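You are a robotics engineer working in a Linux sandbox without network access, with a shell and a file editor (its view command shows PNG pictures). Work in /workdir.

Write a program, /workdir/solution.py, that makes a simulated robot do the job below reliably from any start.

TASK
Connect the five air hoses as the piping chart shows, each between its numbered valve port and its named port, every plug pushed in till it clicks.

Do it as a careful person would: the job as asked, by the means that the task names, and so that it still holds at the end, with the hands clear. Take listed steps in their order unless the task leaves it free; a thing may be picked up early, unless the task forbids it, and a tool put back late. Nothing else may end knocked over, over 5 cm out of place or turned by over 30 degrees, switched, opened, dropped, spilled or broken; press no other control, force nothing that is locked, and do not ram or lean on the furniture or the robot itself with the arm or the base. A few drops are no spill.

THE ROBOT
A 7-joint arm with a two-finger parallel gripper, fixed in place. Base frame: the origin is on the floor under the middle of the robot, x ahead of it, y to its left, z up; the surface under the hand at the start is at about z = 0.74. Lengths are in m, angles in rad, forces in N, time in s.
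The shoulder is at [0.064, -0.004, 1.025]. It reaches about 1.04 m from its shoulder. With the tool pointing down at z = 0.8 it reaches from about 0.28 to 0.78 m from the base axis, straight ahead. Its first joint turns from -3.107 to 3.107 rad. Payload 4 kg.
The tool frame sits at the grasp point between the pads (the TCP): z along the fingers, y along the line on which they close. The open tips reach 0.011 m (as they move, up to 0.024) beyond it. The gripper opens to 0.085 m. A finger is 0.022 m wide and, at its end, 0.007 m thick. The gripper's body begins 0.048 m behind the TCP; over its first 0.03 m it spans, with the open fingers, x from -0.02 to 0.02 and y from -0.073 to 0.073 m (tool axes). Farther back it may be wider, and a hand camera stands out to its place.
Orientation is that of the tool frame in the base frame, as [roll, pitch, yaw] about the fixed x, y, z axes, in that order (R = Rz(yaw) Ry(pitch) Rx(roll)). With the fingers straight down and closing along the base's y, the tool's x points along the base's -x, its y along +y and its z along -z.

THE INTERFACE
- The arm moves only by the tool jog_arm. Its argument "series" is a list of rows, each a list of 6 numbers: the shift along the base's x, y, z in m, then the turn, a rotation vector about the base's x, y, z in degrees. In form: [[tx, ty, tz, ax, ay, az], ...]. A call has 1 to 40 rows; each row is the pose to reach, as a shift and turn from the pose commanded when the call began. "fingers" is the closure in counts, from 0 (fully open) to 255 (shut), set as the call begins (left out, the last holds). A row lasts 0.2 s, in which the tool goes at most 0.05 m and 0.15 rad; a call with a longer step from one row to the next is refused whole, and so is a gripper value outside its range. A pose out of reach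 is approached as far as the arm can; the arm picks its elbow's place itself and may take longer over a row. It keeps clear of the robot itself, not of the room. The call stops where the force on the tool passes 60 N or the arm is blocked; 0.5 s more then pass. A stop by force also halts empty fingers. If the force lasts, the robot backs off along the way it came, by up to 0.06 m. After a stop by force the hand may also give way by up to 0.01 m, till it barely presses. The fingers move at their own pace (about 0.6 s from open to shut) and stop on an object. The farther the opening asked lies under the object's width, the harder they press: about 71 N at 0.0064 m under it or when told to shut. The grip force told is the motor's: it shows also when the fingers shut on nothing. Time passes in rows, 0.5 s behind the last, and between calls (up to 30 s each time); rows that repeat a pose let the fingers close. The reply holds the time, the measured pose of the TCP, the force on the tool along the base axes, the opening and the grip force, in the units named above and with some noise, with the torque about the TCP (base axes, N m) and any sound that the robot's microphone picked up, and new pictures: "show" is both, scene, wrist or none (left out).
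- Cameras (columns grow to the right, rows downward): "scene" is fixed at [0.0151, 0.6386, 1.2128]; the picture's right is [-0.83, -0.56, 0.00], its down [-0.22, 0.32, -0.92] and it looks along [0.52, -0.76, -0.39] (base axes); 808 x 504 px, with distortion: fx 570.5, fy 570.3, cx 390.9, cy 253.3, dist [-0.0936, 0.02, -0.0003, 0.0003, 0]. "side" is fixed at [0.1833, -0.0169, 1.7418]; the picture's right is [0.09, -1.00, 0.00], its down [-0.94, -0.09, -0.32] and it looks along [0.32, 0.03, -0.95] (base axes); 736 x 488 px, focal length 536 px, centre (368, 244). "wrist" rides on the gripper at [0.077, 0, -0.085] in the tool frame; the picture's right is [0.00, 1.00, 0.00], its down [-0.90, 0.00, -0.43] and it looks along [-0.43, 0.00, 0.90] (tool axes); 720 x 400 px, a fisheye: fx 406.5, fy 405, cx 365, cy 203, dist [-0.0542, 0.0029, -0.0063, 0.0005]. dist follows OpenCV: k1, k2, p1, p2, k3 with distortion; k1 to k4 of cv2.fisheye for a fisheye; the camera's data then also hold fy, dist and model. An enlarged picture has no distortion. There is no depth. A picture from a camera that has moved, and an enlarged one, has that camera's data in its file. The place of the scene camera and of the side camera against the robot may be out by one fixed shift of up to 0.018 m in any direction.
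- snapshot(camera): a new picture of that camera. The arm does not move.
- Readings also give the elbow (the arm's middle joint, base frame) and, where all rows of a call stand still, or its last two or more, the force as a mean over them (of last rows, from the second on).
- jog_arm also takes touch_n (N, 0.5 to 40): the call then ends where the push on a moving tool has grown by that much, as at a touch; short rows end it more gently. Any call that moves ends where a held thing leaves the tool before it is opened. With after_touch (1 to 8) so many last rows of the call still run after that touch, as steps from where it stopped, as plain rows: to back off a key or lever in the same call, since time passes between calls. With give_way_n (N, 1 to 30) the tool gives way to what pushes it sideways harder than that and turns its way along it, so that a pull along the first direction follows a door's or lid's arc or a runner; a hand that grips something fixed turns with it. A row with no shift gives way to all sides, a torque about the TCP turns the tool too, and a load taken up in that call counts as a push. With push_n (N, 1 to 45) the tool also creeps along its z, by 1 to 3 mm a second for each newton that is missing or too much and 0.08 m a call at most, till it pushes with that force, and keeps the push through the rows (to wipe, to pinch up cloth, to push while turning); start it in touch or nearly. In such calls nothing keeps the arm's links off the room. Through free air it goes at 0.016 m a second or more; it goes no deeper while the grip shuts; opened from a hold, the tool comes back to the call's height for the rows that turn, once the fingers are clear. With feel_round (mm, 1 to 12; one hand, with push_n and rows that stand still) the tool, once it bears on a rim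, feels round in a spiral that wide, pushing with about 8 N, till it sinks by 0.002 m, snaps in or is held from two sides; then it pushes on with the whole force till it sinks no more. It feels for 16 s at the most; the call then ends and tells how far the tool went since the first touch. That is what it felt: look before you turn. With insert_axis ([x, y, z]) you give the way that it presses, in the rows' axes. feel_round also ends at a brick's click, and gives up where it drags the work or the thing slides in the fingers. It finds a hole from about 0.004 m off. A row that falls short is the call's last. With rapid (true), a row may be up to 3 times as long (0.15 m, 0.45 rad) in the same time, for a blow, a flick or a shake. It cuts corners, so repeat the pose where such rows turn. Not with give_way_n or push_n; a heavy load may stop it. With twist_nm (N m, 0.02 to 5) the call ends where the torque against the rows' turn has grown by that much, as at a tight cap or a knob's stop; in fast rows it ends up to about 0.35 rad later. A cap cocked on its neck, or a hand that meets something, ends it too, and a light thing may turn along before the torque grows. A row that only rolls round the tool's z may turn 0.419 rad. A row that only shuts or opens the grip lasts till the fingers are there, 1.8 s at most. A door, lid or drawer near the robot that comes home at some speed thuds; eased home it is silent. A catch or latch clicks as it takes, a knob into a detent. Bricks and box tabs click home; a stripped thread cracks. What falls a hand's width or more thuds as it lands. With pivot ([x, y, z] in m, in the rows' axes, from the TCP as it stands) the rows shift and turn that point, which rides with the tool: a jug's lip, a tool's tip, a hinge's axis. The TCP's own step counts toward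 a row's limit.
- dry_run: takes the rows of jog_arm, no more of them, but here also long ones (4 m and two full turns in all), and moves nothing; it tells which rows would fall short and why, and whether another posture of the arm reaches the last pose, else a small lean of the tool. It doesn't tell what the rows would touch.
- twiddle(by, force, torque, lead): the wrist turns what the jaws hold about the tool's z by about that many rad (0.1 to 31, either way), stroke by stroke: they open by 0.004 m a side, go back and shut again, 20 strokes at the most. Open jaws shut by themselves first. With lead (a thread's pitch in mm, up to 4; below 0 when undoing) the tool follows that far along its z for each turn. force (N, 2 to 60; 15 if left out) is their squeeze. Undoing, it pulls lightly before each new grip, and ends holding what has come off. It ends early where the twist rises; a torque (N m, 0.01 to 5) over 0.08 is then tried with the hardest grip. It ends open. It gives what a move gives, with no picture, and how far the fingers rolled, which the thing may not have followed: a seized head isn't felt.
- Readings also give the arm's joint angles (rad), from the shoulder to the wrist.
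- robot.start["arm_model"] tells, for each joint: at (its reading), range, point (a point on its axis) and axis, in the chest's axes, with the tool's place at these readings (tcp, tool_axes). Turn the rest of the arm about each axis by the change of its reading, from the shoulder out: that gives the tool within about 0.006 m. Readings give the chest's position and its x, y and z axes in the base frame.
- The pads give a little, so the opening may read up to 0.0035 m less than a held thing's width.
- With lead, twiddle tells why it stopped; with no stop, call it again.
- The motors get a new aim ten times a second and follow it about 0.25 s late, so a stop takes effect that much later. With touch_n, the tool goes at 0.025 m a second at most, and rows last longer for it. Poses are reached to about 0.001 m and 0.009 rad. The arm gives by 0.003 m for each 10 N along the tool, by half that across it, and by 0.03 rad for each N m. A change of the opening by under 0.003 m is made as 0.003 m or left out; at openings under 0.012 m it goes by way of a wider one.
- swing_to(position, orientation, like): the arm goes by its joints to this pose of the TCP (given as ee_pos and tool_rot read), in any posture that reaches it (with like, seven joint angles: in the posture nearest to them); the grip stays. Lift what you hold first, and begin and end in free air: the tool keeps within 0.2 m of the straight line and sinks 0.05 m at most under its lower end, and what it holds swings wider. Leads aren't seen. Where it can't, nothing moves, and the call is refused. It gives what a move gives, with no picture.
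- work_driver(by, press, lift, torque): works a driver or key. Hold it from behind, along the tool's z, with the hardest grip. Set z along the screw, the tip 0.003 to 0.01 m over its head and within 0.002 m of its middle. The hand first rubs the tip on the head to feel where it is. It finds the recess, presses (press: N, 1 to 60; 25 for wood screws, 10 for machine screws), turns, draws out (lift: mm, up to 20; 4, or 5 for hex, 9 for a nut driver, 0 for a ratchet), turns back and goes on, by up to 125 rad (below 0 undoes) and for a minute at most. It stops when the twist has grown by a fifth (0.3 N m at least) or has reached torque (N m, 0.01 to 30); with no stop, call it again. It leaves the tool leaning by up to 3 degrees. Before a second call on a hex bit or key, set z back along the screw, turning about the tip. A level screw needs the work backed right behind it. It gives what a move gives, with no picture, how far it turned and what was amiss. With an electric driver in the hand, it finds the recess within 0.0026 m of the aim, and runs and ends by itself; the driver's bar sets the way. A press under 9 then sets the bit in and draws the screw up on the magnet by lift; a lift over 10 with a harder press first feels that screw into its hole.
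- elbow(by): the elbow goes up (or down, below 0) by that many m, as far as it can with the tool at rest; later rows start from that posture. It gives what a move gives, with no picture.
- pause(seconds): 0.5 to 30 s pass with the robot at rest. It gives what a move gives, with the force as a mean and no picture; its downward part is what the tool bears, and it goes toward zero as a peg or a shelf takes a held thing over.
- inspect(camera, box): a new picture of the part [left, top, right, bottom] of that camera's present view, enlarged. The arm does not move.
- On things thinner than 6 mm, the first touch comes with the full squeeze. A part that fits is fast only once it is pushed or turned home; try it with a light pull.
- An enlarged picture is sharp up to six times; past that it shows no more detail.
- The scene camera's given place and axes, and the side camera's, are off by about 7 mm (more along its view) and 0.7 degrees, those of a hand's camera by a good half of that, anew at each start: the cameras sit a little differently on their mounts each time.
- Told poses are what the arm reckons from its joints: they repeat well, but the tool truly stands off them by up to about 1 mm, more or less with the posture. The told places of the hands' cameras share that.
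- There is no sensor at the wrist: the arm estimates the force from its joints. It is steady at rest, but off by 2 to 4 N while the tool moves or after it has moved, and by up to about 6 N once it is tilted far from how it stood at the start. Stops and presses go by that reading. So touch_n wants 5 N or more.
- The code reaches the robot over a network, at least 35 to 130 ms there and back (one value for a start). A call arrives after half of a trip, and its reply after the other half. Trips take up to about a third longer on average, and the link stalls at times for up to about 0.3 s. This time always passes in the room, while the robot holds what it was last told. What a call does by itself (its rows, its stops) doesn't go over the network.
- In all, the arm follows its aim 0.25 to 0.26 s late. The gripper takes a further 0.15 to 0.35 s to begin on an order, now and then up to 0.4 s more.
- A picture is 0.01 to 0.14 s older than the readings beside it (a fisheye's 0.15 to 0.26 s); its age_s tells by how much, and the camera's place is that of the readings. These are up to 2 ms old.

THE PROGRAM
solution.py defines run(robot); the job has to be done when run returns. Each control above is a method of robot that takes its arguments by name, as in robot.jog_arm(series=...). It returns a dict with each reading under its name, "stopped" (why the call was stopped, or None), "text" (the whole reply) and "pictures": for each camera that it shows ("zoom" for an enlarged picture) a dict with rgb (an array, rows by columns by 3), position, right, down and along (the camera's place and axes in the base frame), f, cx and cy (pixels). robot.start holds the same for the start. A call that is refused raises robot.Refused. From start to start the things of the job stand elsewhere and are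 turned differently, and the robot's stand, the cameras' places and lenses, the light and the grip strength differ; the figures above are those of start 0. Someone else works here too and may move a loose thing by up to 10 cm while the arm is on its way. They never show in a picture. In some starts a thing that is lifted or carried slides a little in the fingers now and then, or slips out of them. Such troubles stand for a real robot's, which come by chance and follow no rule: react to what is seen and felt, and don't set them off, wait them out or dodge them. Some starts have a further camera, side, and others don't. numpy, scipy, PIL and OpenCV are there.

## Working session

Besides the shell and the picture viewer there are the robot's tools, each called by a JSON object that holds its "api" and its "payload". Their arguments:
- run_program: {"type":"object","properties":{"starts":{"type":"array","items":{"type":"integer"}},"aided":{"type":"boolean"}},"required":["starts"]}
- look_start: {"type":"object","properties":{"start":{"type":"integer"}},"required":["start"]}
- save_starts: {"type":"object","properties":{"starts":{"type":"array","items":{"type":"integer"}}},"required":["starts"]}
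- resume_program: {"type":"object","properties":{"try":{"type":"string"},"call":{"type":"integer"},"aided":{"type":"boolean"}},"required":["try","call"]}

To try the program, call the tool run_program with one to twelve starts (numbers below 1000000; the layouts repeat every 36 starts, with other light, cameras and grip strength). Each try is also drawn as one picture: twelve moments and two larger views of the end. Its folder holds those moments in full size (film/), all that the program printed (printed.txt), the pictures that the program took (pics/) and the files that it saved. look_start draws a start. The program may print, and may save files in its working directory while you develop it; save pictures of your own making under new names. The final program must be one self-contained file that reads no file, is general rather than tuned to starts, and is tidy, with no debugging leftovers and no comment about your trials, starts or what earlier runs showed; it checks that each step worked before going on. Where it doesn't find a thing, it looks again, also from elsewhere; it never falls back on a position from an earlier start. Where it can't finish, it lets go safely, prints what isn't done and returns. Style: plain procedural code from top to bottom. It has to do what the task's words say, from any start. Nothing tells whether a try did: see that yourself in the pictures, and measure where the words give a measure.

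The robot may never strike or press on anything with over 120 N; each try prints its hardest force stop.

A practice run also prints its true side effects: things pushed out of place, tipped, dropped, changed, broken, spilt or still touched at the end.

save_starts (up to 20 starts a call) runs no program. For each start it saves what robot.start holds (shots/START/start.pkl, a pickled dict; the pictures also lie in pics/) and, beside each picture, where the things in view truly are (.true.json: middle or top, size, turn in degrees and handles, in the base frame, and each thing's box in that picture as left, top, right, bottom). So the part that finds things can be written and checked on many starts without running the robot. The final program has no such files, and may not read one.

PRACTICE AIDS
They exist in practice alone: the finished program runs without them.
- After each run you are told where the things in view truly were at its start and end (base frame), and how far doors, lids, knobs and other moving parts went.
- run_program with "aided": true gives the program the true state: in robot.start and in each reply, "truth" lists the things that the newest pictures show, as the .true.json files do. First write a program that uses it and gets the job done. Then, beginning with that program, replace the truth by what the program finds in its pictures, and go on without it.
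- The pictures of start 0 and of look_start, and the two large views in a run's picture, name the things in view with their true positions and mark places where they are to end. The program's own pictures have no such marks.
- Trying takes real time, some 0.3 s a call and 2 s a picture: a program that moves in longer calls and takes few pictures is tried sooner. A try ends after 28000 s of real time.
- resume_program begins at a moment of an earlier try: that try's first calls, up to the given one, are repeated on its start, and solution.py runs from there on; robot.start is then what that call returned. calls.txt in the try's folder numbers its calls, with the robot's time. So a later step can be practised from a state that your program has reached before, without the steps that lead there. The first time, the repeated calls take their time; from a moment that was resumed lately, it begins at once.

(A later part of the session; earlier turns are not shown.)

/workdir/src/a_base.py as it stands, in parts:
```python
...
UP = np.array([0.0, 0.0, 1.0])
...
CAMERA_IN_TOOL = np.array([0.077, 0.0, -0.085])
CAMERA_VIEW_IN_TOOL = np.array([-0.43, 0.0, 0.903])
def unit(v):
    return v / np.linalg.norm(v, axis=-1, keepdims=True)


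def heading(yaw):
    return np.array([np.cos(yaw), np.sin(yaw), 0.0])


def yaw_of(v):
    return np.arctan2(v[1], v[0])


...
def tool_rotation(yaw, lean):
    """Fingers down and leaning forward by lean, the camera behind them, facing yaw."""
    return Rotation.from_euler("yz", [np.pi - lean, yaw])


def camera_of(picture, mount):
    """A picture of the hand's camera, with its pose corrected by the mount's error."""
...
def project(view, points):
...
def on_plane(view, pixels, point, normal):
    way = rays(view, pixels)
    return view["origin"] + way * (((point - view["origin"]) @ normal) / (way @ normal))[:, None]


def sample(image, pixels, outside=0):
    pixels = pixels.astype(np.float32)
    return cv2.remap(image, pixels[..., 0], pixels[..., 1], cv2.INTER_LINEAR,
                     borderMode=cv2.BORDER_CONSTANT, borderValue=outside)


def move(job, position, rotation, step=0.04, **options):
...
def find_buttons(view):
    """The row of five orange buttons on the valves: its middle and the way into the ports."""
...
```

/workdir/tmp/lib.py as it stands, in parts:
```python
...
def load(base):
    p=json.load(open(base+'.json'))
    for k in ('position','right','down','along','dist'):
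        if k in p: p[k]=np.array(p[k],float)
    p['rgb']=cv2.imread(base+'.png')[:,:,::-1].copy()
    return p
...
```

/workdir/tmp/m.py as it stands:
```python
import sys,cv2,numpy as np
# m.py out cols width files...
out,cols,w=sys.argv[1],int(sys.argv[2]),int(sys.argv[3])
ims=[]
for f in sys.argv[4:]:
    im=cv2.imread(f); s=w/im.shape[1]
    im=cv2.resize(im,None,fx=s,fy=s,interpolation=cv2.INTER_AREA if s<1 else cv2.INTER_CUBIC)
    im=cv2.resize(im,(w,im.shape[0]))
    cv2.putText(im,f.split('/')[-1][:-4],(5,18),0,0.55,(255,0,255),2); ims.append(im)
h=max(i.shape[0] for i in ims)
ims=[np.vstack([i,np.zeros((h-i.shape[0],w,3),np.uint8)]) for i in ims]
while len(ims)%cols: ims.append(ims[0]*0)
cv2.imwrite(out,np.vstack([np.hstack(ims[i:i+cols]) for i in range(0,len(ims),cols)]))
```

View /workdir/tmp/a.png

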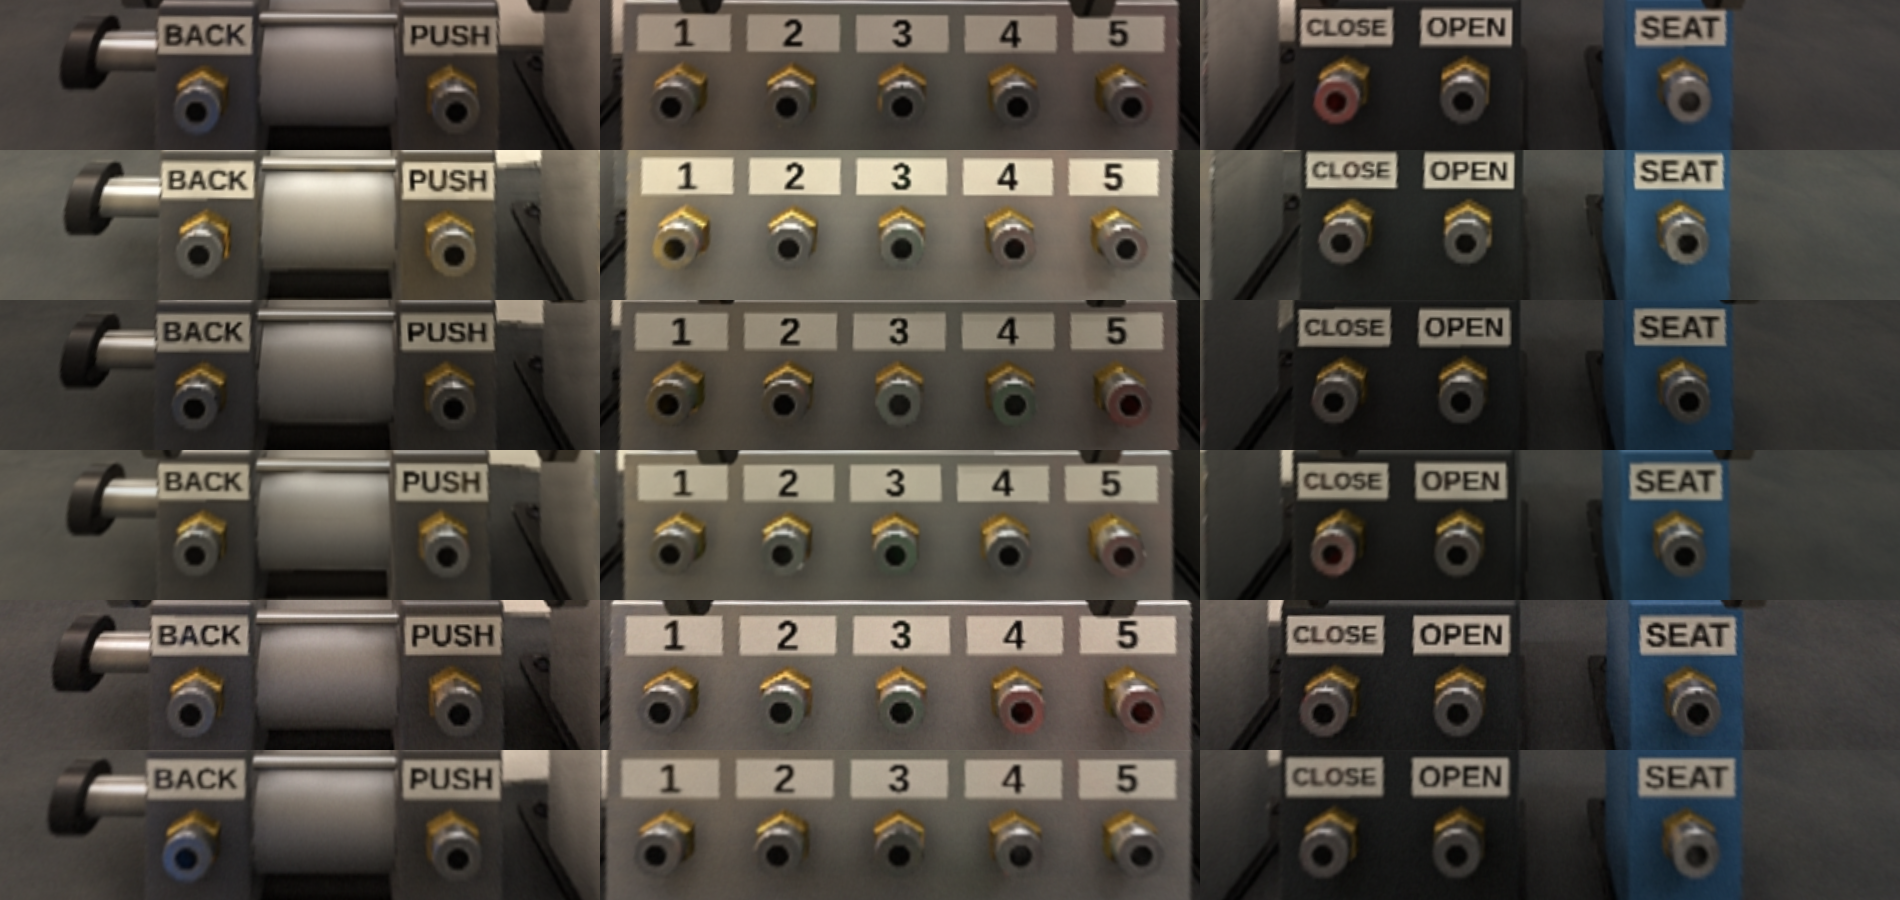

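```bash
cd /workdir; cat > src/b_ports.py <<'E'


BORE_RADIUS = 0.004


def face_on(view, middle, inward, width, height, cell, image=None):
    """An upright patch of a vertical plane as seen from straight ahead, and its points."""
    across = (np.arange(2 * int(width / cell / 2) + 1) - int(width / cell / 2)) * cell
    down = (np.arange(2 * int(height / cell / 2) + 1) - int(height / cell / 2)) * cell
    points = middle + across[None, :, None] * np.cross(inward, UP) - down[:, None, None] * UP
    return sample(view["rgb"] if image is None else image, project(view, points)), points


def bore_score(patch, cell):
    """How much each place of a patch looks like a dark bore within a lighter collar."""
    reach = int(0.0066 / cell)
    radius = np.hypot(*np.mgrid[-reach:reach + 1, -reach:reach + 1]) * cell
    inside = (radius <= reach * cell).astype(np.float32)
    pattern = np.clip((radius - BORE_RADIUS) / 0.0008, -0.5, 0.5)
    pattern = (pattern - pattern[inside > 0].mean()) * inside
    pattern = (pattern / np.linalg.norm(pattern)).astype(np.float32)
    light = np.log(patch.astype(np.float32).mean(2) + 8)
    mean = cv2.filter2D(light, -1, inside / inside.sum())
    spread = cv2.filter2D(light**2, -1, inside / inside.sum()) - mean**2
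    return cv2.filter2D(light, -1, pattern) / np.sqrt((np.maximum(spread, 0) + 0.01) * inside.sum())


def find_bore(view, guess, inward, reach):
    """The pixel of the bore that lies within reach of a guess, or None."""
    cell = 0.0002
    patch, points = face_on(view, guess, inward, 2 * reach + 0.016, 2 * reach + 0.016, cell)
    score = bore_score(patch, cell)
    score[np.linalg.norm(points - guess, axis=2) > reach] = -1
    row, column = np.unravel_index(score.argmax(), score.shape)
    if score[row, column] < 0.72 or score[row - 1:row + 2, column - 1:column + 2].min() < 0:
        return None
    weight = np.maximum(score - (score[row, column] - 0.05), 0)
    pixel = project(view, np.tensordot(weight, points, 2) / weight.sum())
    height, width = view["rgb"].shape[:2]
    return pixel if 15 < pixel[0] < width - 15 and 15 < pixel[1] < height - 15 else None


def fit_ports(pictures, guesses, inward):
    """The ports' mouths and the error of the hand camera's mount, from several views."""
    mount, mouths = np.zeros(6), np.array(guesses)
    for reach in (0.011, 0.004):
        seen = []
        for picture in pictures:
            view = camera_of(picture, mount)
            found = [(i, find_bore(view, mouth, inward, reach)) for i, mouth in enumerate(mouths)
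                     if unit(mouth - view["origin"]) @ inward > 0.5]
            found = [(i, pixel) for i, pixel in found if pixel is not None]
            seen.append(([i for i, _ in found], np.array([pixel for _, pixel in found]).reshape(-1, 2)))

        def errors(x):
            parts = [x[:3] / 0.003, x[3:6] / 0.005, (x[6:] - np.ravel(guesses)) / 0.02]
            for picture, (which, pixels) in zip(pictures, seen):
                parts.append((project(camera_of(picture, x[:6]), x[6:].reshape(-1, 3)[which]) - pixels).ravel() / 0.6)
            return np.concatenate(parts)

        fit = least_squares(errors, np.r_[mount, mouths.ravel()], loss="soft_l1", f_scale=2, x_scale=0.001)
        mount, mouths = fit.x[:6], fit.x[6:].reshape(-1, 3)
    print("rms", np.sqrt(np.mean(fit.fun[36:]**2)) * 0.6, np.abs(fit.fun[36:]).max() * 0.6)
    counts = np.bincount(sum((which for which, _ in seen), []), minlength=len(mouths))
    return mouths, mount, counts
E
cat > tmp/t3.py <<'E'
import sys,glob,time;sys.path.insert(0,'tmp')
from lib import load
exec(open('src/a_base.py').read()+open('src/b_ports.py').read())
np.set_printoptions(precision=1,suppress=True,linewidth=200)
for s in (0,1,3,7,14,26):
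    fs=sorted(glob.glob(f'runs/004_start{s}/pics/*_wrist.png'))[-12:]
    P=[load(f[:-4]) for f in fs]
    mid,u=find_buttons(camera_of(P[0],np.zeros(6))); v=np.cross(UP,u); O=mid-0.025*u;O[2]=0.79
    G=[O+k*v for k in (.28,.18,.09,.045,0,-.045,-.09,-.175,-.225,-.315)]
    t=time.time()
    M,mount,c=fit_ports(P[:9],G,u)
    v=unit(M[0]-M[-1]);v[2]=0;u=np.cross(v,UP)
    print(s,'mount',mount[:3]*1000,np.degrees(mount[3:])*10,c,'yaw %.2f'%np.degrees(yaw_of(u)),M[4]*1000,'t %.1f'%(time.time()-t))
    print(' u',(M-M[4])@u*1000,'\n v',(M-M[4])@v*1000,'\n z',M[:,2]*1000)
E
python3 tmp/t3.py
```

```text
rms 0.15043038196720723 0.47082151793335925
0 mount [0.4 4.3 2.2] [ 1.2 -2.6 -3.6] [3 5 6 7 7 6 6 6 6 3] yaw 0.14 [614.4   1.8 792.4] t 2.2
 u [-0.2  0.3  0.1  0.1  0.  -0.1 -0.1 -0.2 -0.3 -0.2] 
 v [ 279.7  180.    89.9   44.9    0.   -45.   -89.9 -174.7 -224.6 -314.6] 
 z [792.9 792.2 792.3 792.3 792.4 792.6 792.5 792.6 792.7 792.4]
rms 0.18349503800835984 0.5306343089649204
1 mount [ 5.2  0.1 -5.4] [-3.  -2.9 -4.5] [3 5 6 7 7 7 6 6 6 3] yaw 0.03 [613.8  50.5 795.2] t 2.0
 u [ 0.2 -0.2 -0.1 -0.1  0.  -0.  -0.1  0.   0.2  0.2] 
 v [ 279.7  179.8   89.9   45.     0.   -45.   -90.1 -175.1 -225.2 -315.6] 
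 z [795.1 795.5 795.4 795.3 795.2 795.2 795.3 795.1 795.  794.9]
rms 0.18994100398100563 0.6022292920315522
3 mount [2.9 2.6 2.2] [-4.7  2.6 -2.6] [3 5 6 7 7 7 6 6 6 3] yaw 44.96 [469.6 541.1 793.5] t 2.0
 u [ 0.1 -0.3  0.   0.   0.   0.   0.   0.1  0.1  0.1] 
 v [ 279.9  179.9   90.    45.     0.   -45.   -90.  -175.1 -225.  -315.1] 
 z [793.5 793.9 793.5 793.5 793.5 793.5 793.5 793.4 793.4 793.4]
rms 0.17611684275608988 0.4531893941052658
7 mount [ 0.2  4.6 -1.4] [ 0.9  8.3 -2.3] [3 5 6 7 7 7 6 6 6 3] yaw -0.01 [613.9 -99.9 793.3] t 1.9
 u [ 0.2 -0.1 -0.  -0.1  0.  -0.  -0.   0.1  0.2  0.2] 
 v [ 279.9  179.9   89.9   44.9    0.   -45.   -90.  -175.  -225.  -314.9] 
 z [793.  793.3 793.3 793.3 793.3 793.4 793.4 793.4 793.4 793.5]
rms 0.24434094253164043 0.5788116769365388
14 mount [-0.4  6.  10.2] [-0.5 -0.9  0.1] [3 5 6 7 6 6 6 6 6 2] yaw 0.10 [564.5 -50.4 793. ] t 2.7
 u [ 1.   0.5  0.3  0.   0.  -0.5 -0.5 -0.5 -0.5  1. ] 
 v [ 279.8  179.7   89.8   44.9    0.   -45.   -89.8 -174.7 -224.6 -315.2] 
 z [792.7 793.  792.9 793.1 793.  793.2 793.  792.8 792.6 790.9]
rms 0.20825716153737386 0.5896183945080793
26 mount [ 4.2 -3.2  2.8] [ 1.   1.  -1.7] [2 5 5 6 6 5 6 6 6 2] yaw 45.07 [399.2 540.3 792.6] t 2.5
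 u [-1.2  0.2  0.2  0.2  0.  -0.5 -0.2 -0.2 -0.1 -1.2] 
 v [ 279.1  179.8   89.9   45.     0.   -45.   -89.9 -174.9 -224.9 -314.6] 
 z [794.7 792.8 792.6 792.5 792.6 793.  792.6 792.3 792.1 792.8]
```

```bash
cd /workdir; cat > src/x_survey.py <<'E'

def survey(robot):
    r = robot.start
    job = dict(robot=robot, pose=(np.array(r["ee_pos"]), Rotation.from_euler("xyz", r["tool_rot"])))
    mount = np.zeros(6)
    a0 = yaw_of(job["pose"][0])
    a = a0
    P, R = heading(a) * 0.52 + 1.15 * UP, tool_rotation(a, 0.2)
    try:
        o = robot.swing_to(position=P.tolist(), orientation=R.as_euler("xyz").tolist(), like=[a - 0.8, 0.55, -1.1, 1.5, 0.6 - np.pi, -1.3, -0.7])
        print(o["text"])
        job["pose"] = (np.array(o["ee_pos"]), Rotation.from_euler("xyz", o["tool_rot"]))
    except robot.Refused as e:
        print("refused", e)
    for da in (0, -np.sign(a0) * 0.6, np.sign(a0) * 0.6):
        a = a0 + da
        o = move(job, heading(a) * 0.47 + 1.10 * UP, tool_rotation(a, 0.2), show="wrist")
        f = find_buttons(camera_of(o["pictures"]["wrist"], mount))
        if f: break
    mid, u = f
    yaw = yaw_of(u); v = np.cross(UP, u)
    O = mid - 0.025 * u; O[2] = 0.793
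    P = []
    def look(T, y, lean, d):
        R = tool_rotation(yaw + y, lean)
        o = move(job, T - d * R.apply(CAMERA_VIEW_IN_TOOL) - R.apply(CAMERA_IN_TOOL), R, show="wrist")
        print(o["time_s"], o["joint angles"], o["stopped"])
        P.append(o["pictures"]["wrist"])
        return o
    o = look(O, 0, 0.25, 0.33)
    f = find_buttons(camera_of(o["pictures"]["wrist"], mount))
    if f:
        mid, u = f
        yaw = yaw_of(u); v = np.cross(UP, u)
        O = mid - 0.025 * u; O[2] = 0.793
    for vv, y, lean, d in [(0.22, 0, 0.45, 0.22), (0.2, 0.45, 0.3, 0.24), (0.14, -0.45, 0.35, 0.24), (0, 0, 0.5, 0.21), (0.0, 0.45, 0.3, 0.24), (-0.2, -0.45, 0.3, 0.26), (-0.25, 0, 0.45, 0.22), (-0.2, 0.4, 0.35, 0.26)]:
        look(O + vv * v, y, lean, d)
    G=[O+k*v for k in (.28,.18,.09,.045,0,-.045,-.09,-.175,-.225,-.315)]
    M,mount,c=fit_ports(P,G,u)
    v=unit((M[0]-M[-1])*[1,1,0]);u=np.cross(v,UP)
    job.update(mount=mount, u=u, v=v, ports=dict(zip("BACK PUSH 1 2 3 4 5 CLOSE OPEN SEAT".split(), M)))
    print(mount*1000, M[4], u)
    return job
E
cat src/a_base.py src/b_ports.py src/x_survey.py > solution.py; cat >> solution.py <<'E'

def run(robot):
    np.set_printoptions(precision=4, suppress=True)
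    job = survey(robot)
    u, v = job["u"], job["v"]
    t = [x for x in robot.start["truth"] if x["name"] == "yellow plug"] if isinstance(robot.start["truth"], list) else None
    print(t)
    c = np.array([0.581, 0.138, 0.748]); y = np.radians(-8); lean = np.radians(10)
    R = tool_rotation(y, lean)
    g = c - 0.0045 * heading(y)
    tcp = g - 0.0185 * R.apply([0, 0, 1])
    move(job, tcp + 0.1 * UP, R, fingers=165, show="wrist")
    o = move(job, tcp + 0.03 * UP, R, show="wrist")
    o = robot.jog_arm(series=[[0, 0, -0.02, 0, 0, 0], [0, 0, -0.028, 0, 0, 0]] + [[0, 0, -0.028 - 0.001 * i, 0, 0, 0] for i in range(1, 10)], touch_n=6)
    print("touch", o["text"])
    job["pose"] = (np.array(o["ee_pos"]), Rotation.from_euler("xyz", o["tool_rot"]))
    o = move(job, tcp, R, show="wrist")
    o = robot.jog_arm(series=[[0] * 6] * 3, fingers=255)
    print("grip", o["text"])
    robot.inspect(camera="wrist", box=[285, 200, 445, 400])
    o = move(job, tcp + 0.045 * UP - 0.03 * u, R, show="both")
    R = tool_rotation(yaw_of(u), lean)
    m = job["ports"]["BACK"]
    pre = m - (0.030 + 0.012) * u - 0.0185 * R.apply([0, 0, 1])
    o = move(job, pre - 0.03 * u, R, show="both")
    o = move(job, pre, R, show="both")
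    o = move(job, pre, R)
    robot.inspect(camera="wrist", box=[285, 200, 445, 400])
    robot.inspect(camera="scene", box=[60, 180, 300, 420])
    print([x for x in o.get("truth", []) if x["name"] == "yellow plug"])
    for i in range(20):
        o = robot.jog_arm(series=[list(0.002 * u) + [0, 0, 0]] * 3)
        print(i, (np.array(o["ee_pos"]) - pre) * 1000, o["mean force"], o["ft_torque"], o["stopped"], [l for l in o["text"].splitlines() if l.split(":")[0] not in robot.start and not l.startswith(("mean", "joints allow"))])
        if o["mean force"][0] < -48: break
    print(o.keys())
    o = robot.inspect(camera="wrist", box=[285, 200, 445, 400])
    o = robot.jog_arm(series=[list(-0.006 * u) + [0, 0, 0]] * 3)
    print(o["text"])
    o = robot.jog_arm(series=[[0] * 6] * 3, fingers=165)
    job["pose"] = (np.array(o["ee_pos"]), Rotation.from_euler("xyz", o["tool_rot"]))
    o = move(job, job["pose"][0] + 0.1 * UP - 0.03 * u, R, show="both")
    print([x for x in o["truth"] if "yellow" in x["name"]])
    robot.inspect(camera="scene", box=[60, 180, 300, 420])
E
```

```text
(no output)
```

{"api": "run_program", "payload": {"starts": [0], "aided": true}}

```text
start 0: the program ran to its end; ended at 95 s after 49 calls; force stops 0; side effects: none; picture: runs/005_start0/film.png
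truly, at the start (base frame, m): yellow hose middle [0.449, 0.126, 0.744]; yellow plug middle [0.581, 0.138, 0.748], turned -98.0 degrees; yellow plug middle [0.573, 0.078, 0.748], turned -98.0 degrees; blue hose middle [0.442, 0.284, 0.744]; blue plug middle [0.575, 0.28, 0.748], turned -105.0 degrees; blue plug middle [0.56, 0.222, 0.748], turned -105.0 degrees; red hose middle [0.434, -0.195, 0.744]; red plug middle [0.517, -0.102, 0.748], turned -60.0 degrees; red plug middle [0.565, -0.143, 0.748], turned -57.0 degrees; green hose middle [0.433, 0.031, 0.744]; green plug middle [0.566, 0.027, 0.748], turned -105.0 degrees; green plug middle [0.551, -0.031, 0.748], turned -105.0 degrees; white hose middle [0.432, -0.284, 0.746]; white plug middle [0.566, -0.279, 0.748], turned -100.0 degrees; white plug middle [0.552, -0.337, 0.748], turned -105.0 degrees
truly, at the end (base frame, m): yellow hose middle [0.471, 0.206, 0.755]; yellow plug middle [0.604, 0.28, 0.792], turned -90.0 degrees; yellow plug middle [0.572, 0.079, 0.748], turned -119.0 degrees; blue hose middle [0.442, 0.284, 0.744]; blue plug middle [0.575, 0.28, 0.748], turned -105.0 degrees; blue plug middle [0.56, 0.222, 0.748], turned -105.0 degrees; red hose middle [0.434, -0.195, 0.744]; red plug middle [0.517, -0.102, 0.748], turned -60.0 degrees; red plug middle [0.565, -0.143, 0.748], turned -57.0 degrees; green hose middle [0.433, 0.031, 0.744]; green plug middle [0.566, 0.027, 0.748], turned -105.0 degrees; green plug middle [0.551, -0.031, 0.748], turned -105.0 degrees; white hose middle [0.432, -0.284, 0.746]; white plug middle [0.566, -0.279, 0.748], turned -100.0 degrees; white plug middle [0.552, -0.337, 0.748], turned -105.0 degrees; piping chart middle [0.818, 0.0, 0.873], turned -91.0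 degrees
0.6988] [1.64, 0.25, 0.62] [-0.02, 0.2, 0.33] None []
4 [ 9.6498 -0.2403  0.3988] [2.28, 0.53, -0.37] [0.17, 0.33, 0.31] None []
5 [11.2498 -0.6403  0.2988] [2.79, -0.11, 0.6] [0.1, 0.34, 0.32] None []
6 [13.2498 -0.5403  0.3988] [2.43, -0.61, -0.01] [0.06, 0.35, 0.28] None []
7 [13.6498 -0.8403  0.5988] [-1.81, -2.73, 2.11] [0.15, 0.37, 0.25] None []
8 [14.3498 -1.0403  0.7988] [-3.77, -3.1, 2.5] [0.12, 0.46, 0.23] None []
9 [16.4498 -1.0403  0.5988] [-4.43, -3.11, 2.62] [-0.03, 0.2, 0.19] None []
10 [17.7498 -1.1403  0.6988] [-6.87, -3.47, 2.5] [-0.12, 0.2, 0.12] None []
11 [20.4498 -1.1403  0.7988] [-5.99, -1.05, 1.81] [-0.35, -0.16, 0.17] None []
12 [21.0498 -1.0403  0.9988] [-9.16, -1.3, 2.76] [-0.38, -0.07, 0.12] None []
13 [21.4498 -1.0403  0.9988] [-12.51, -1.85, 3.9] [-0.37, -0.1, 0.15] None []
14 [21.6498 -1.0403  0.8988] [-14.68, -2.55, 5.12] [-0.42, -0.13, 0.14] None []
15 [22.6498 -1.2403  1.1988] [-18.53, -2.4, 7.07] [-0.54, -0.1, 0.05] None []
16 [23.1498 -1.1403  1.1988] [-21.02, -3.56, 8.45] [-0.6, -0.11, -0.02] None []
17 [23.4498 -0.9403  1.1988] [-23.51, -4.88, 9.48] [-0.5, 0.0, -0.01] None []
18 [27.5498 -1.2403  0.9988] [-18.92, -5.94, 7.35] [-0.23, 0.08, 0.09] None ['heard: snap']
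19 [27.6498 -1.2403  1.0988] [-23.03, -7.44, 7.32] [-0.22, 0.05, 0.1] None []
dict_keys(['stopped', 'text', 'time_s', 'ee_pos', 'tool_rot', 'wrist_force', 'mean force', 'ft_torque', 'width', 'grasp_force', 'joint angles', 'elbow', "joints allow a turn about the tool's z of", 'chest position', 'chest axes', 'truth', 'pictures'])
time_s: 90.7
ee_pos: [0.5963, 0.2814, 0.8105]
tool_rot: [-3.136, 0.161, -3.14]
wrist_force: [-11.6, -3.8, 4.2]
mean force: [-11.63, -3.77, 4.1]
ft_torque: [-0.18, 0.12, 0.15]
width: 0.016
grasp_force: 70.4
joint angles: [0.113, 1.016, -0.843, 1.361, -2.19, -1.045, -1.143]
elbow: [0.4141, 0.0331, 1.251]
joints allow a turn about the tool's z of: [2.443, -4.363]
chest position: [-0.0002, -0.0, 1.0247]
chest axes: [[1.0, 0.0, 0.0004], [0.0, 1.0, 0.0001], [-0.0004, -0.0001, 1.0]]
[{'name': 'yellow hose', 'centre': [0.471, 0.206, 0.755], 'corners': [[0.392, 0.189, 0.743], [0.552, 0.091, 0.748], [0.581, 0.28, 0.792], [0.398, 0.236, 0.745]], 'top_z': 0.793}, {'name': 'yellow plug', 'centre': [0.604, 0.28, 0.792], 'size': [0.016, 0.016, 0.051], 'yaw': -90.0, 'tilt': 90, 'foot_top_z': [0.784, 0.8]}, {'name': 'yellow plug', 'centre': [0.572, 0.079, 0.748], 'size': [0.016, 0.016, 0.051], 'yaw': -119.0, 'tilt': 90, 'foot_top_z': [0.74, 0.756]}]
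```

```bash
cd /workdir; head -75 runs/005_start0/printed.txt | grep -v "^chest\|^elbow\|^ft_t\|^wrist_f" | cut -c1-200; ls runs/005_start0/pics | grep png | tail -16 | tr '\n' ' '; cd runs/005_start0/pics; python3 ../../../tmp/m.py ../../../tmp/a.png 3 600 $(ls *zoom.png) $(ls *scene.png | tail -1)
```

```text
time_s: 14.1
ee_pos: [0.3967, 0.336, 1.1497]
tool_rot: [-3.138, 0.201, -2.438]
width: 0.0852
grasp_force: 0.1
joint angles: [0.087, 0.456, -1.211, 1.243, -2.615, -1.539, -0.489]
21.1 [-0.81, 0.419, -1.121, 1.84, -2.595, -0.927, -0.524] None
24.2 [0.103, 0.613, -0.672, 1.855, -2.028, -0.702, -1.482] None
26.5 [-0.349, 0.745, -1.1, 1.744, -2.21, -0.876, -0.648] None
29.7 [0.033, 0.635, -0.73, 1.698, -2.239, -0.976, -1.618] None
32.2 [-0.496, 0.517, -0.688, 2.122, -1.77, -0.351, -1.318] None
34.6 [-0.902, 0.829, -1.288, 1.801, -2.204, -0.915, -0.248] None
37.8 [-0.951, 0.642, -1.021, 1.773, -2.269, -0.88, -0.885] None
40.1 [-1.29, 0.848, -1.148, 1.82, -2.114, -0.653, -0.304] None
42.2 [-1.316, 0.956, -1.363, 1.639, -2.265, -1.018, 0.236] None
rms 0.1528877419099532 0.38671290896337496
[ 0.6136  3.6264  2.9519  2.8947 -3.3115 -7.2751] [0.6148 0.0028 0.7911] [ 1.      0.0015 -0.    ]
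[{'name': 'yellow plug', 'centre': [0.581, 0.138, 0.748], 'size': [0.016, 0.016, 0.051], 'yaw': -98.0, 'tilt': 90, 'foot_top_z': [0.74, 0.756]}, {'name': 'yellow plug', 'centre': [0.573, 0.078, 0.748]
touch time_s: 53.7
ee_pos: [0.5734, 0.1384, 0.7654]
tool_rot: [-3.142, 0.173, 3.0]
width: 0.0308
grasp_force: 0.1
joint angles: [-0.15, 0.949, -0.764, 1.703, -2.075, -0.791, -1.29]
joints allow a turn about the tool's z of: [2.443, -4.538]
stopped in row 9: the force on the tool changed by as much as was asked; the commanded pose now lies on the row's line, as far along as the tool got
grip time_s: 57.2
ee_pos: [0.5731, 0.1392, 0.7661]
tool_rot: [-3.142, 0.173, 3.0]
mean force: [2.81, -0.36, -0.24]
width: 0.016
grasp_force: 70.9
joint angles: [-0.148, 0.946, -0.764, 1.705, -2.077, -0.792, -1.293]
joints allow a turn about the tool's z of: [2.443, -4.538]
[{'name': 'yellow plug', 'centre': [0.577, 0.282, 0.792], 'size': [0.016, 0.016, 0.051], 'yaw': -90.0, 'tilt': 90, 'foot_top_z': [0.784, 0.8]}, {'name': 'yellow plug', 'centre': [0.572, 0.079, 0.748],
0 [ 1.3498 -0.1403  0.4988] [1.66, 2.78, 1.85] [-0.49, 0.22, 0.25] None []
1 [3.7498 0.0597 0.1988] [1.6, 0.74, 1.07] [-0.16, 0.16, 0.33] None []
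2 [ 5.5498 -0.2403  0.4988] [2.47, 0.14, 0.59] [-0.04, 0.29, 0.37] None []
3 [ 7.7498 -0.1403  0.6988] [1.64, 0.25, 0.62] [-0.02, 0.2, 0.33] None []
4 [ 9.6498 -0.2403  0.3988] [2.28, 0.53, -0.37] [0.17, 0.33, 0.31] None []
5 [11.2498 -0.6403  0.2988] [2.79, -0.11, 0.6] [0.1, 0.34, 0.32] None []
6 [13.2498 -0.5403  0.3988] [2.43, -0.61, -0.01] [0.06, 0.35, 0.28] None []
7 [13.6498 -0.8403  0.5988] [-1.81, -2.73, 2.11] [0.15, 0.37, 0.25] None []
8 [14.3498 -1.0403  0.7988] [-3.77, -3.1, 2.5] [0.12, 0.46, 0.23] None []
9 [16.4498 -1.0403  0.5988] [-4.43, -3.11, 2.62] [-0.03, 0.2, 0.19] None []
10 [17.7498 -1.1403  0.6988] [-6.87, -3.47, 2.5] [-0.12, 0.2, 0.12] None []
11 [20.4498 -1.1403  0.7988] [-5.99, -1.05, 1.81] [-0.35, -0.16, 0.17] None []
12 [21.0498 -1.0403  0.9988] [-9.16, -1.3, 2.76] [-0.38, -0.07, 0.12] None []
13 [21.4498 -1.0403  0.9988] [-12.51, -1.85, 3.9] [-0.37, -0.1, 0.15] None []
14 [21.6498 -1.0403  0.8988] [-14.68, -2.55, 5.12] [-0.42, -0.13, 0.14] None []
15 [22.6498 -1.2403  1.1988] [-18.53, -2.4, 7.07] [-0.54, -0.1, 0.05] None []
16 [23.1498 -1.1403  1.1988] [-21.02, -3.56, 8.45] [-0.6, -0.11, -0.02] None []
17 [23.4498 -0.9403  1.1988] [-23.51, -4.88, 9.48] [-0.5, 0.0, -0.01] None []
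18 [27.5498 -1.2403  0.9988] [-18.92, -5.94, 7.35] [-0.23, 0.08, 0.09] None ['heard: snap']
19 [27.6498 -1.2403  1.0988] [-23.03, -7.44, 7.32] [-0.22, 0.05, 0.1] None []
dict_keys(['stopped', 'text', 'time_s', 'ee_pos', 'tool_rot', 'wrist_force', 'mean force', 'ft_torque', 'width', 'grasp_force', 'joint angles', 'elbow', "joints allow a turn about the tool's z of", 'c
time_s: 90.7
ee_pos: [0.5963, 0.2814, 0.8105]
tool_rot: [-3.136, 0.161, -3.14]
018_wrist.png 020_wrist.png 022_wrist.png 025_zoom.png 026_scene.png 026_wrist.png 027_scene.png 027_wrist.png 028_scene.png 028_wrist.png 030_zoom.png 031_zoom.png 056_zoom.png 060_scene.png 060_wrist.png 061_zoom.png 
```

View /workdir/tmp/a.png

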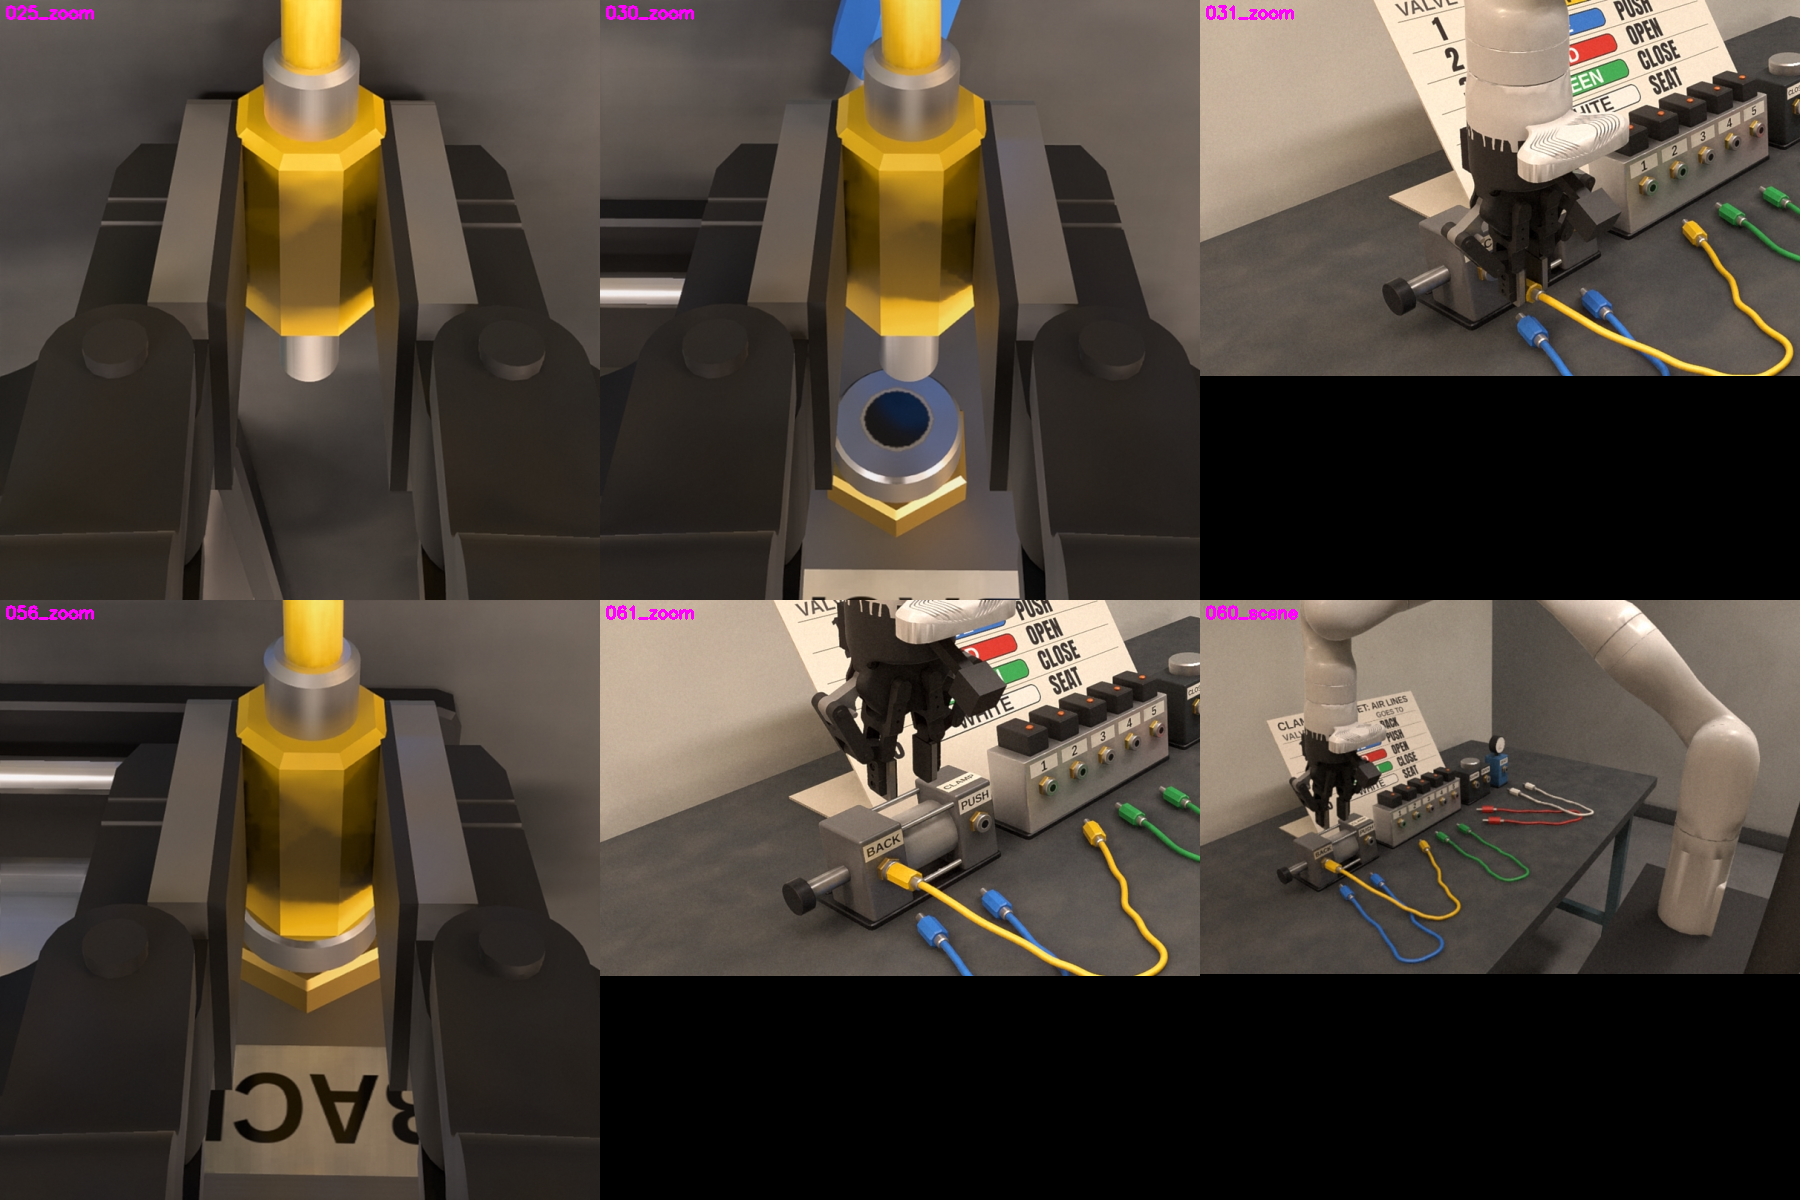

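```bash
cd /workdir; cat > tmp/t4.py <<'E'
import sys,glob,time,json,pickle;sys.path.insert(0,'tmp')
from lib import load
exec(open('src/a_base.py').read())
np.set_printoptions(precision=2,suppress=True,linewidth=200)
S={}
for s in range(36):
    p=load(f'shots/{s}/pics/000_wrist'); V=camera_of(p,np.zeros(6))
    T=json.load(open(f'shots/{s}/pics/000_wrist.true.json'))['things']
    rgb=p['rgb'].astype(np.float32)
    px=[project(V,t['centre']) for t in T if 'plug' in t['name']]
    bg=np.median(np.concatenate([rgb[max(0,int(y)-25):int(y)+25,max(0,int(x)-25):int(x)+25].reshape(-1,3) for x,y in px if 0<x<720 and 0<y<400]),0)
    S.setdefault('bg',[]).append(np.r_[bg/bg.mean(),bg.mean()])
    hsv=cv2.cvtColor(rgb/bg,cv2.COLOR_RGB2HSV)
    for t in T:
        if 'plug' in t['name']:
            x,y=project(V,t['centre']).astype(int)
            if 10<x<710 and 10<y<250:
                w=hsv[y-7:y+8,x-7:x+8].reshape(-1,3)
                k=w[:,2] if 'white' in t['name'] else w[:,1]
                w=w[k>np.percentile(k,70)]
                w[:,0]=(w[:,0]+30)%360-30
                S.setdefault(t['name'],[]).append(np.median(w,0))
for k,v in S.items(): print(k,len(v),np.percentile(v,[0,5,50,95,100],axis=0).T.tolist().__repr__()[:0],*np.percentile(v,[0,5,50,95,100],axis=0).T)
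z=load('runs/005_start0/pics/030_zoom'); print(z['rgb'].shape,z['f'],z['cx'],z['cy'])
cv2.imwrite('tmp/a.png',cv2.resize(z['rgb'][0:660,240:500,::-1],None,fx=2,fy=2,interpolation=cv2.INTER_CUBIC))
E
python3 tmp/t4.py
```

```text
bg 36  [0.94 0.98 1.04 1.09 1.18] [0.97 0.99 1.01 1.03 1.04] [0.84 0.9  0.95 1.01 1.03] [ 50.67  62.33  76.83  94.83 103.67]
yellow plug 50  [44.45 45.08 47.42 51.31 54.59] [0.65 0.67 0.85 0.91 0.91] [1.76 2.23 2.58 3.22 3.41]
blue plug 54  [214.49 215.46 216.59 217.82 218.2 ] [0.66 0.67 0.73 0.76 0.77] [1.29 1.82 2.52 2.88 2.94]
red plug 41  [ 2.92  3.02  3.67  4.63 13.84] [0.68 0.73 0.78 0.8  0.81] [1.69 1.89 2.36 2.67 2.94]
green plug 48  [132.55 134.03 136.74 137.63 137.83] [0.57 0.62 0.66 0.69 0.71] [1.22 1.47 1.96 2.24 2.25]
white plug 38  [ 14.72  20.7  179.98 216.22 234.08] [0.01 0.01 0.04 0.1  0.14] [2.66 2.67 2.94 3.29 3.51]
(720, 720, 3) 1298.6 359.9 9.8
```

View /workdir/tmp/a.png

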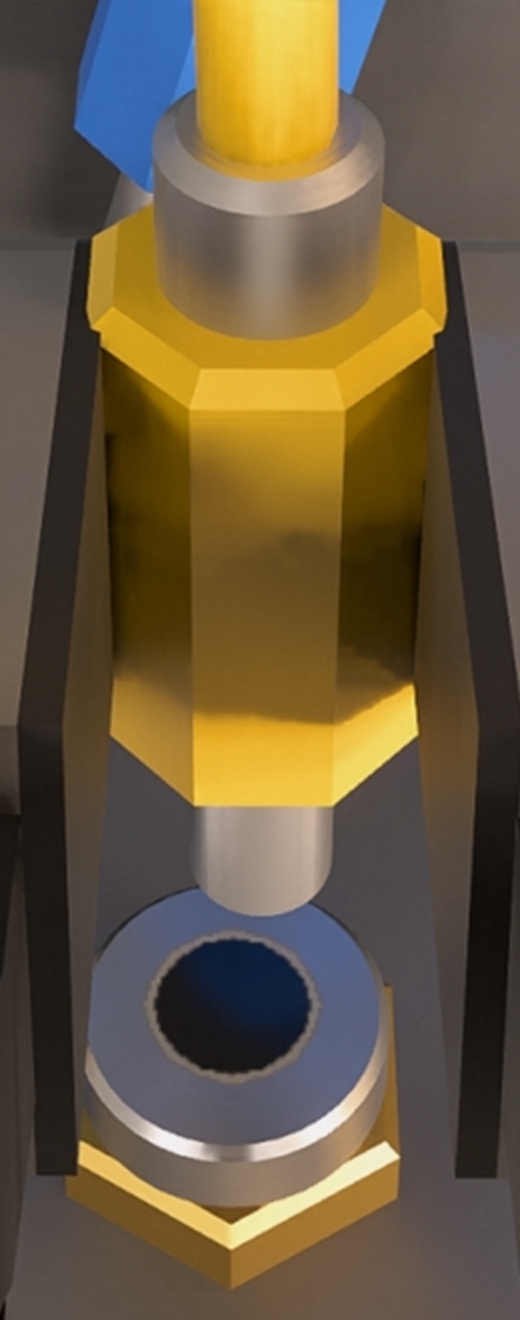

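```bash
cd /workdir; cat > tmp/t5.py <<'E'
import sys,glob,time,json,pickle;sys.path.insert(0,'tmp')
from lib import load
exec(open('src/a_base.py').read())
np.set_printoptions(precision=2,suppress=True,linewidth=200)
mount=np.array([0.6136,3.6264,2.9519,2.8947,-3.3115,-7.2751])/1000
V=camera_of(load('runs/005_start0/pics/030_zoom'),mount)
k=np.tan(np.pi/8)
def pts(x):
    c=x[:3];L,ch,cr,tip,rs,rf,fe=x[3:]
    R=8;r=8-cr
    P=[((0,-R*k,R),(191,409)),((0,R*k,R),(345,409)),((0,-R,R*k),(90,328)),((0,R,R*k),(444,328)),
    ((-ch,-r*k,r),(201,370)),((-ch,r*k,r),(335,370)),((-ch,-r,r*k),(110,308)),((-ch,r,r*k),(425,308)),
    ((L,-R*k,R),(195,806)),((L,R*k,R),(333,806)),((tip,0,rs),(262,916)),((tip,-rs,0),(192,862)),((tip,rs,0),(332,862)),
    ((-ch,0,rf),(268,340)),((fe,0,rf),(268,215)),((fe,-rf,0),(153,150)),((fe,rf,0),(385,150))]
    X=(c+np.array([p for p,_ in P]))/1000
    uv=np.array([q for _,q in P])/2+[240,0]-0.25
    return (project(V,X)-uv).ravel()
f=least_squares(pts,[560,281,792,26,1,1,42,3.7,5,-7])
print(f.x,np.abs(f.fun).max(),f.fun)
print(V['origin'])
for uv in [(233,1005),(148,1005),(320,1005),(85,1020),(388,1020)]:
    print(on_plane(V,np.array(uv)/2+[240,0],np.array([0.6148,0,0]),np.array([1.,0,0]))*1000)
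E
python3 tmp/t5.py
```

```text
[560.8  284.44 790.48  26.85   1.08   1.    41.71   3.77   5.02  -7.85] 2.669445935945703 [ 0.32 -2.2   0.13 -1.63 -0.62  1.35  1.68  2.67  0.3   0.07  0.35  0.56  0.56 -0.83  0.23  0.33 -0.2  -0.29 -1.69  0.22 -1.43  1.59 -0.76 -1.11 -2.16 -0.59  0.23 -0.12  1.16  2.64  1.25 -1.77 -0.43
 -0.93]
[0.48 0.28 0.88]
[[614.8  283.09 791.17]]
[[614.8  278.21 791.22]]
[[614.8  288.08 791.13]]
[[614.8  274.65 792.21]]
[[614.8  291.95 792.07]]
```

```bash
cd /workdir; cat > tmp/t6.py <<'E'
import sys,pickle;sys.path.insert(0,'tmp')
from lib import *
ims=[]
for s,cam,plane in ((7,'scene','xz'),(12,'side','xz'),(6,'scene','yz')):
    d=pickle.load(open(f'shots/{s}/start.pkl','rb'));p=d['pictures'][cam];e=np.array(d['ee_pos'])
    a=np.arange(-0.12,0.12,0.0005);z=np.arange(0.2,-0.04,-0.0005)
    ax=np.array([1,0,0]) if plane=='xz' else np.array([0,-1,0])
    G=e+a[None,:,None]*ax+z[:,None,None]*np.array([0,0,1])
    uv=project(p,G).astype(np.float32)
    im=cv2.remap(p['rgb'],uv[...,0],uv[...,1],cv2.INTER_CUBIC)[:,:,::-1].copy()
    im=(255*(im/255.)**0.55).astype(np.uint8)
    for k in range(0,481,40):
        cv2.line(im,(k,0),(k,480),(0,0,255) if k==240 else (255,200,0),1);cv2.line(im,(0,k),(480,k),(0,0,255) if k==400 else (255,200,0),1)
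    ims.append(im)
cv2.imwrite('tmp/a.png',np.hstack(ims))
E
python3 tmp/t6.py
```

```text
(no output)
```

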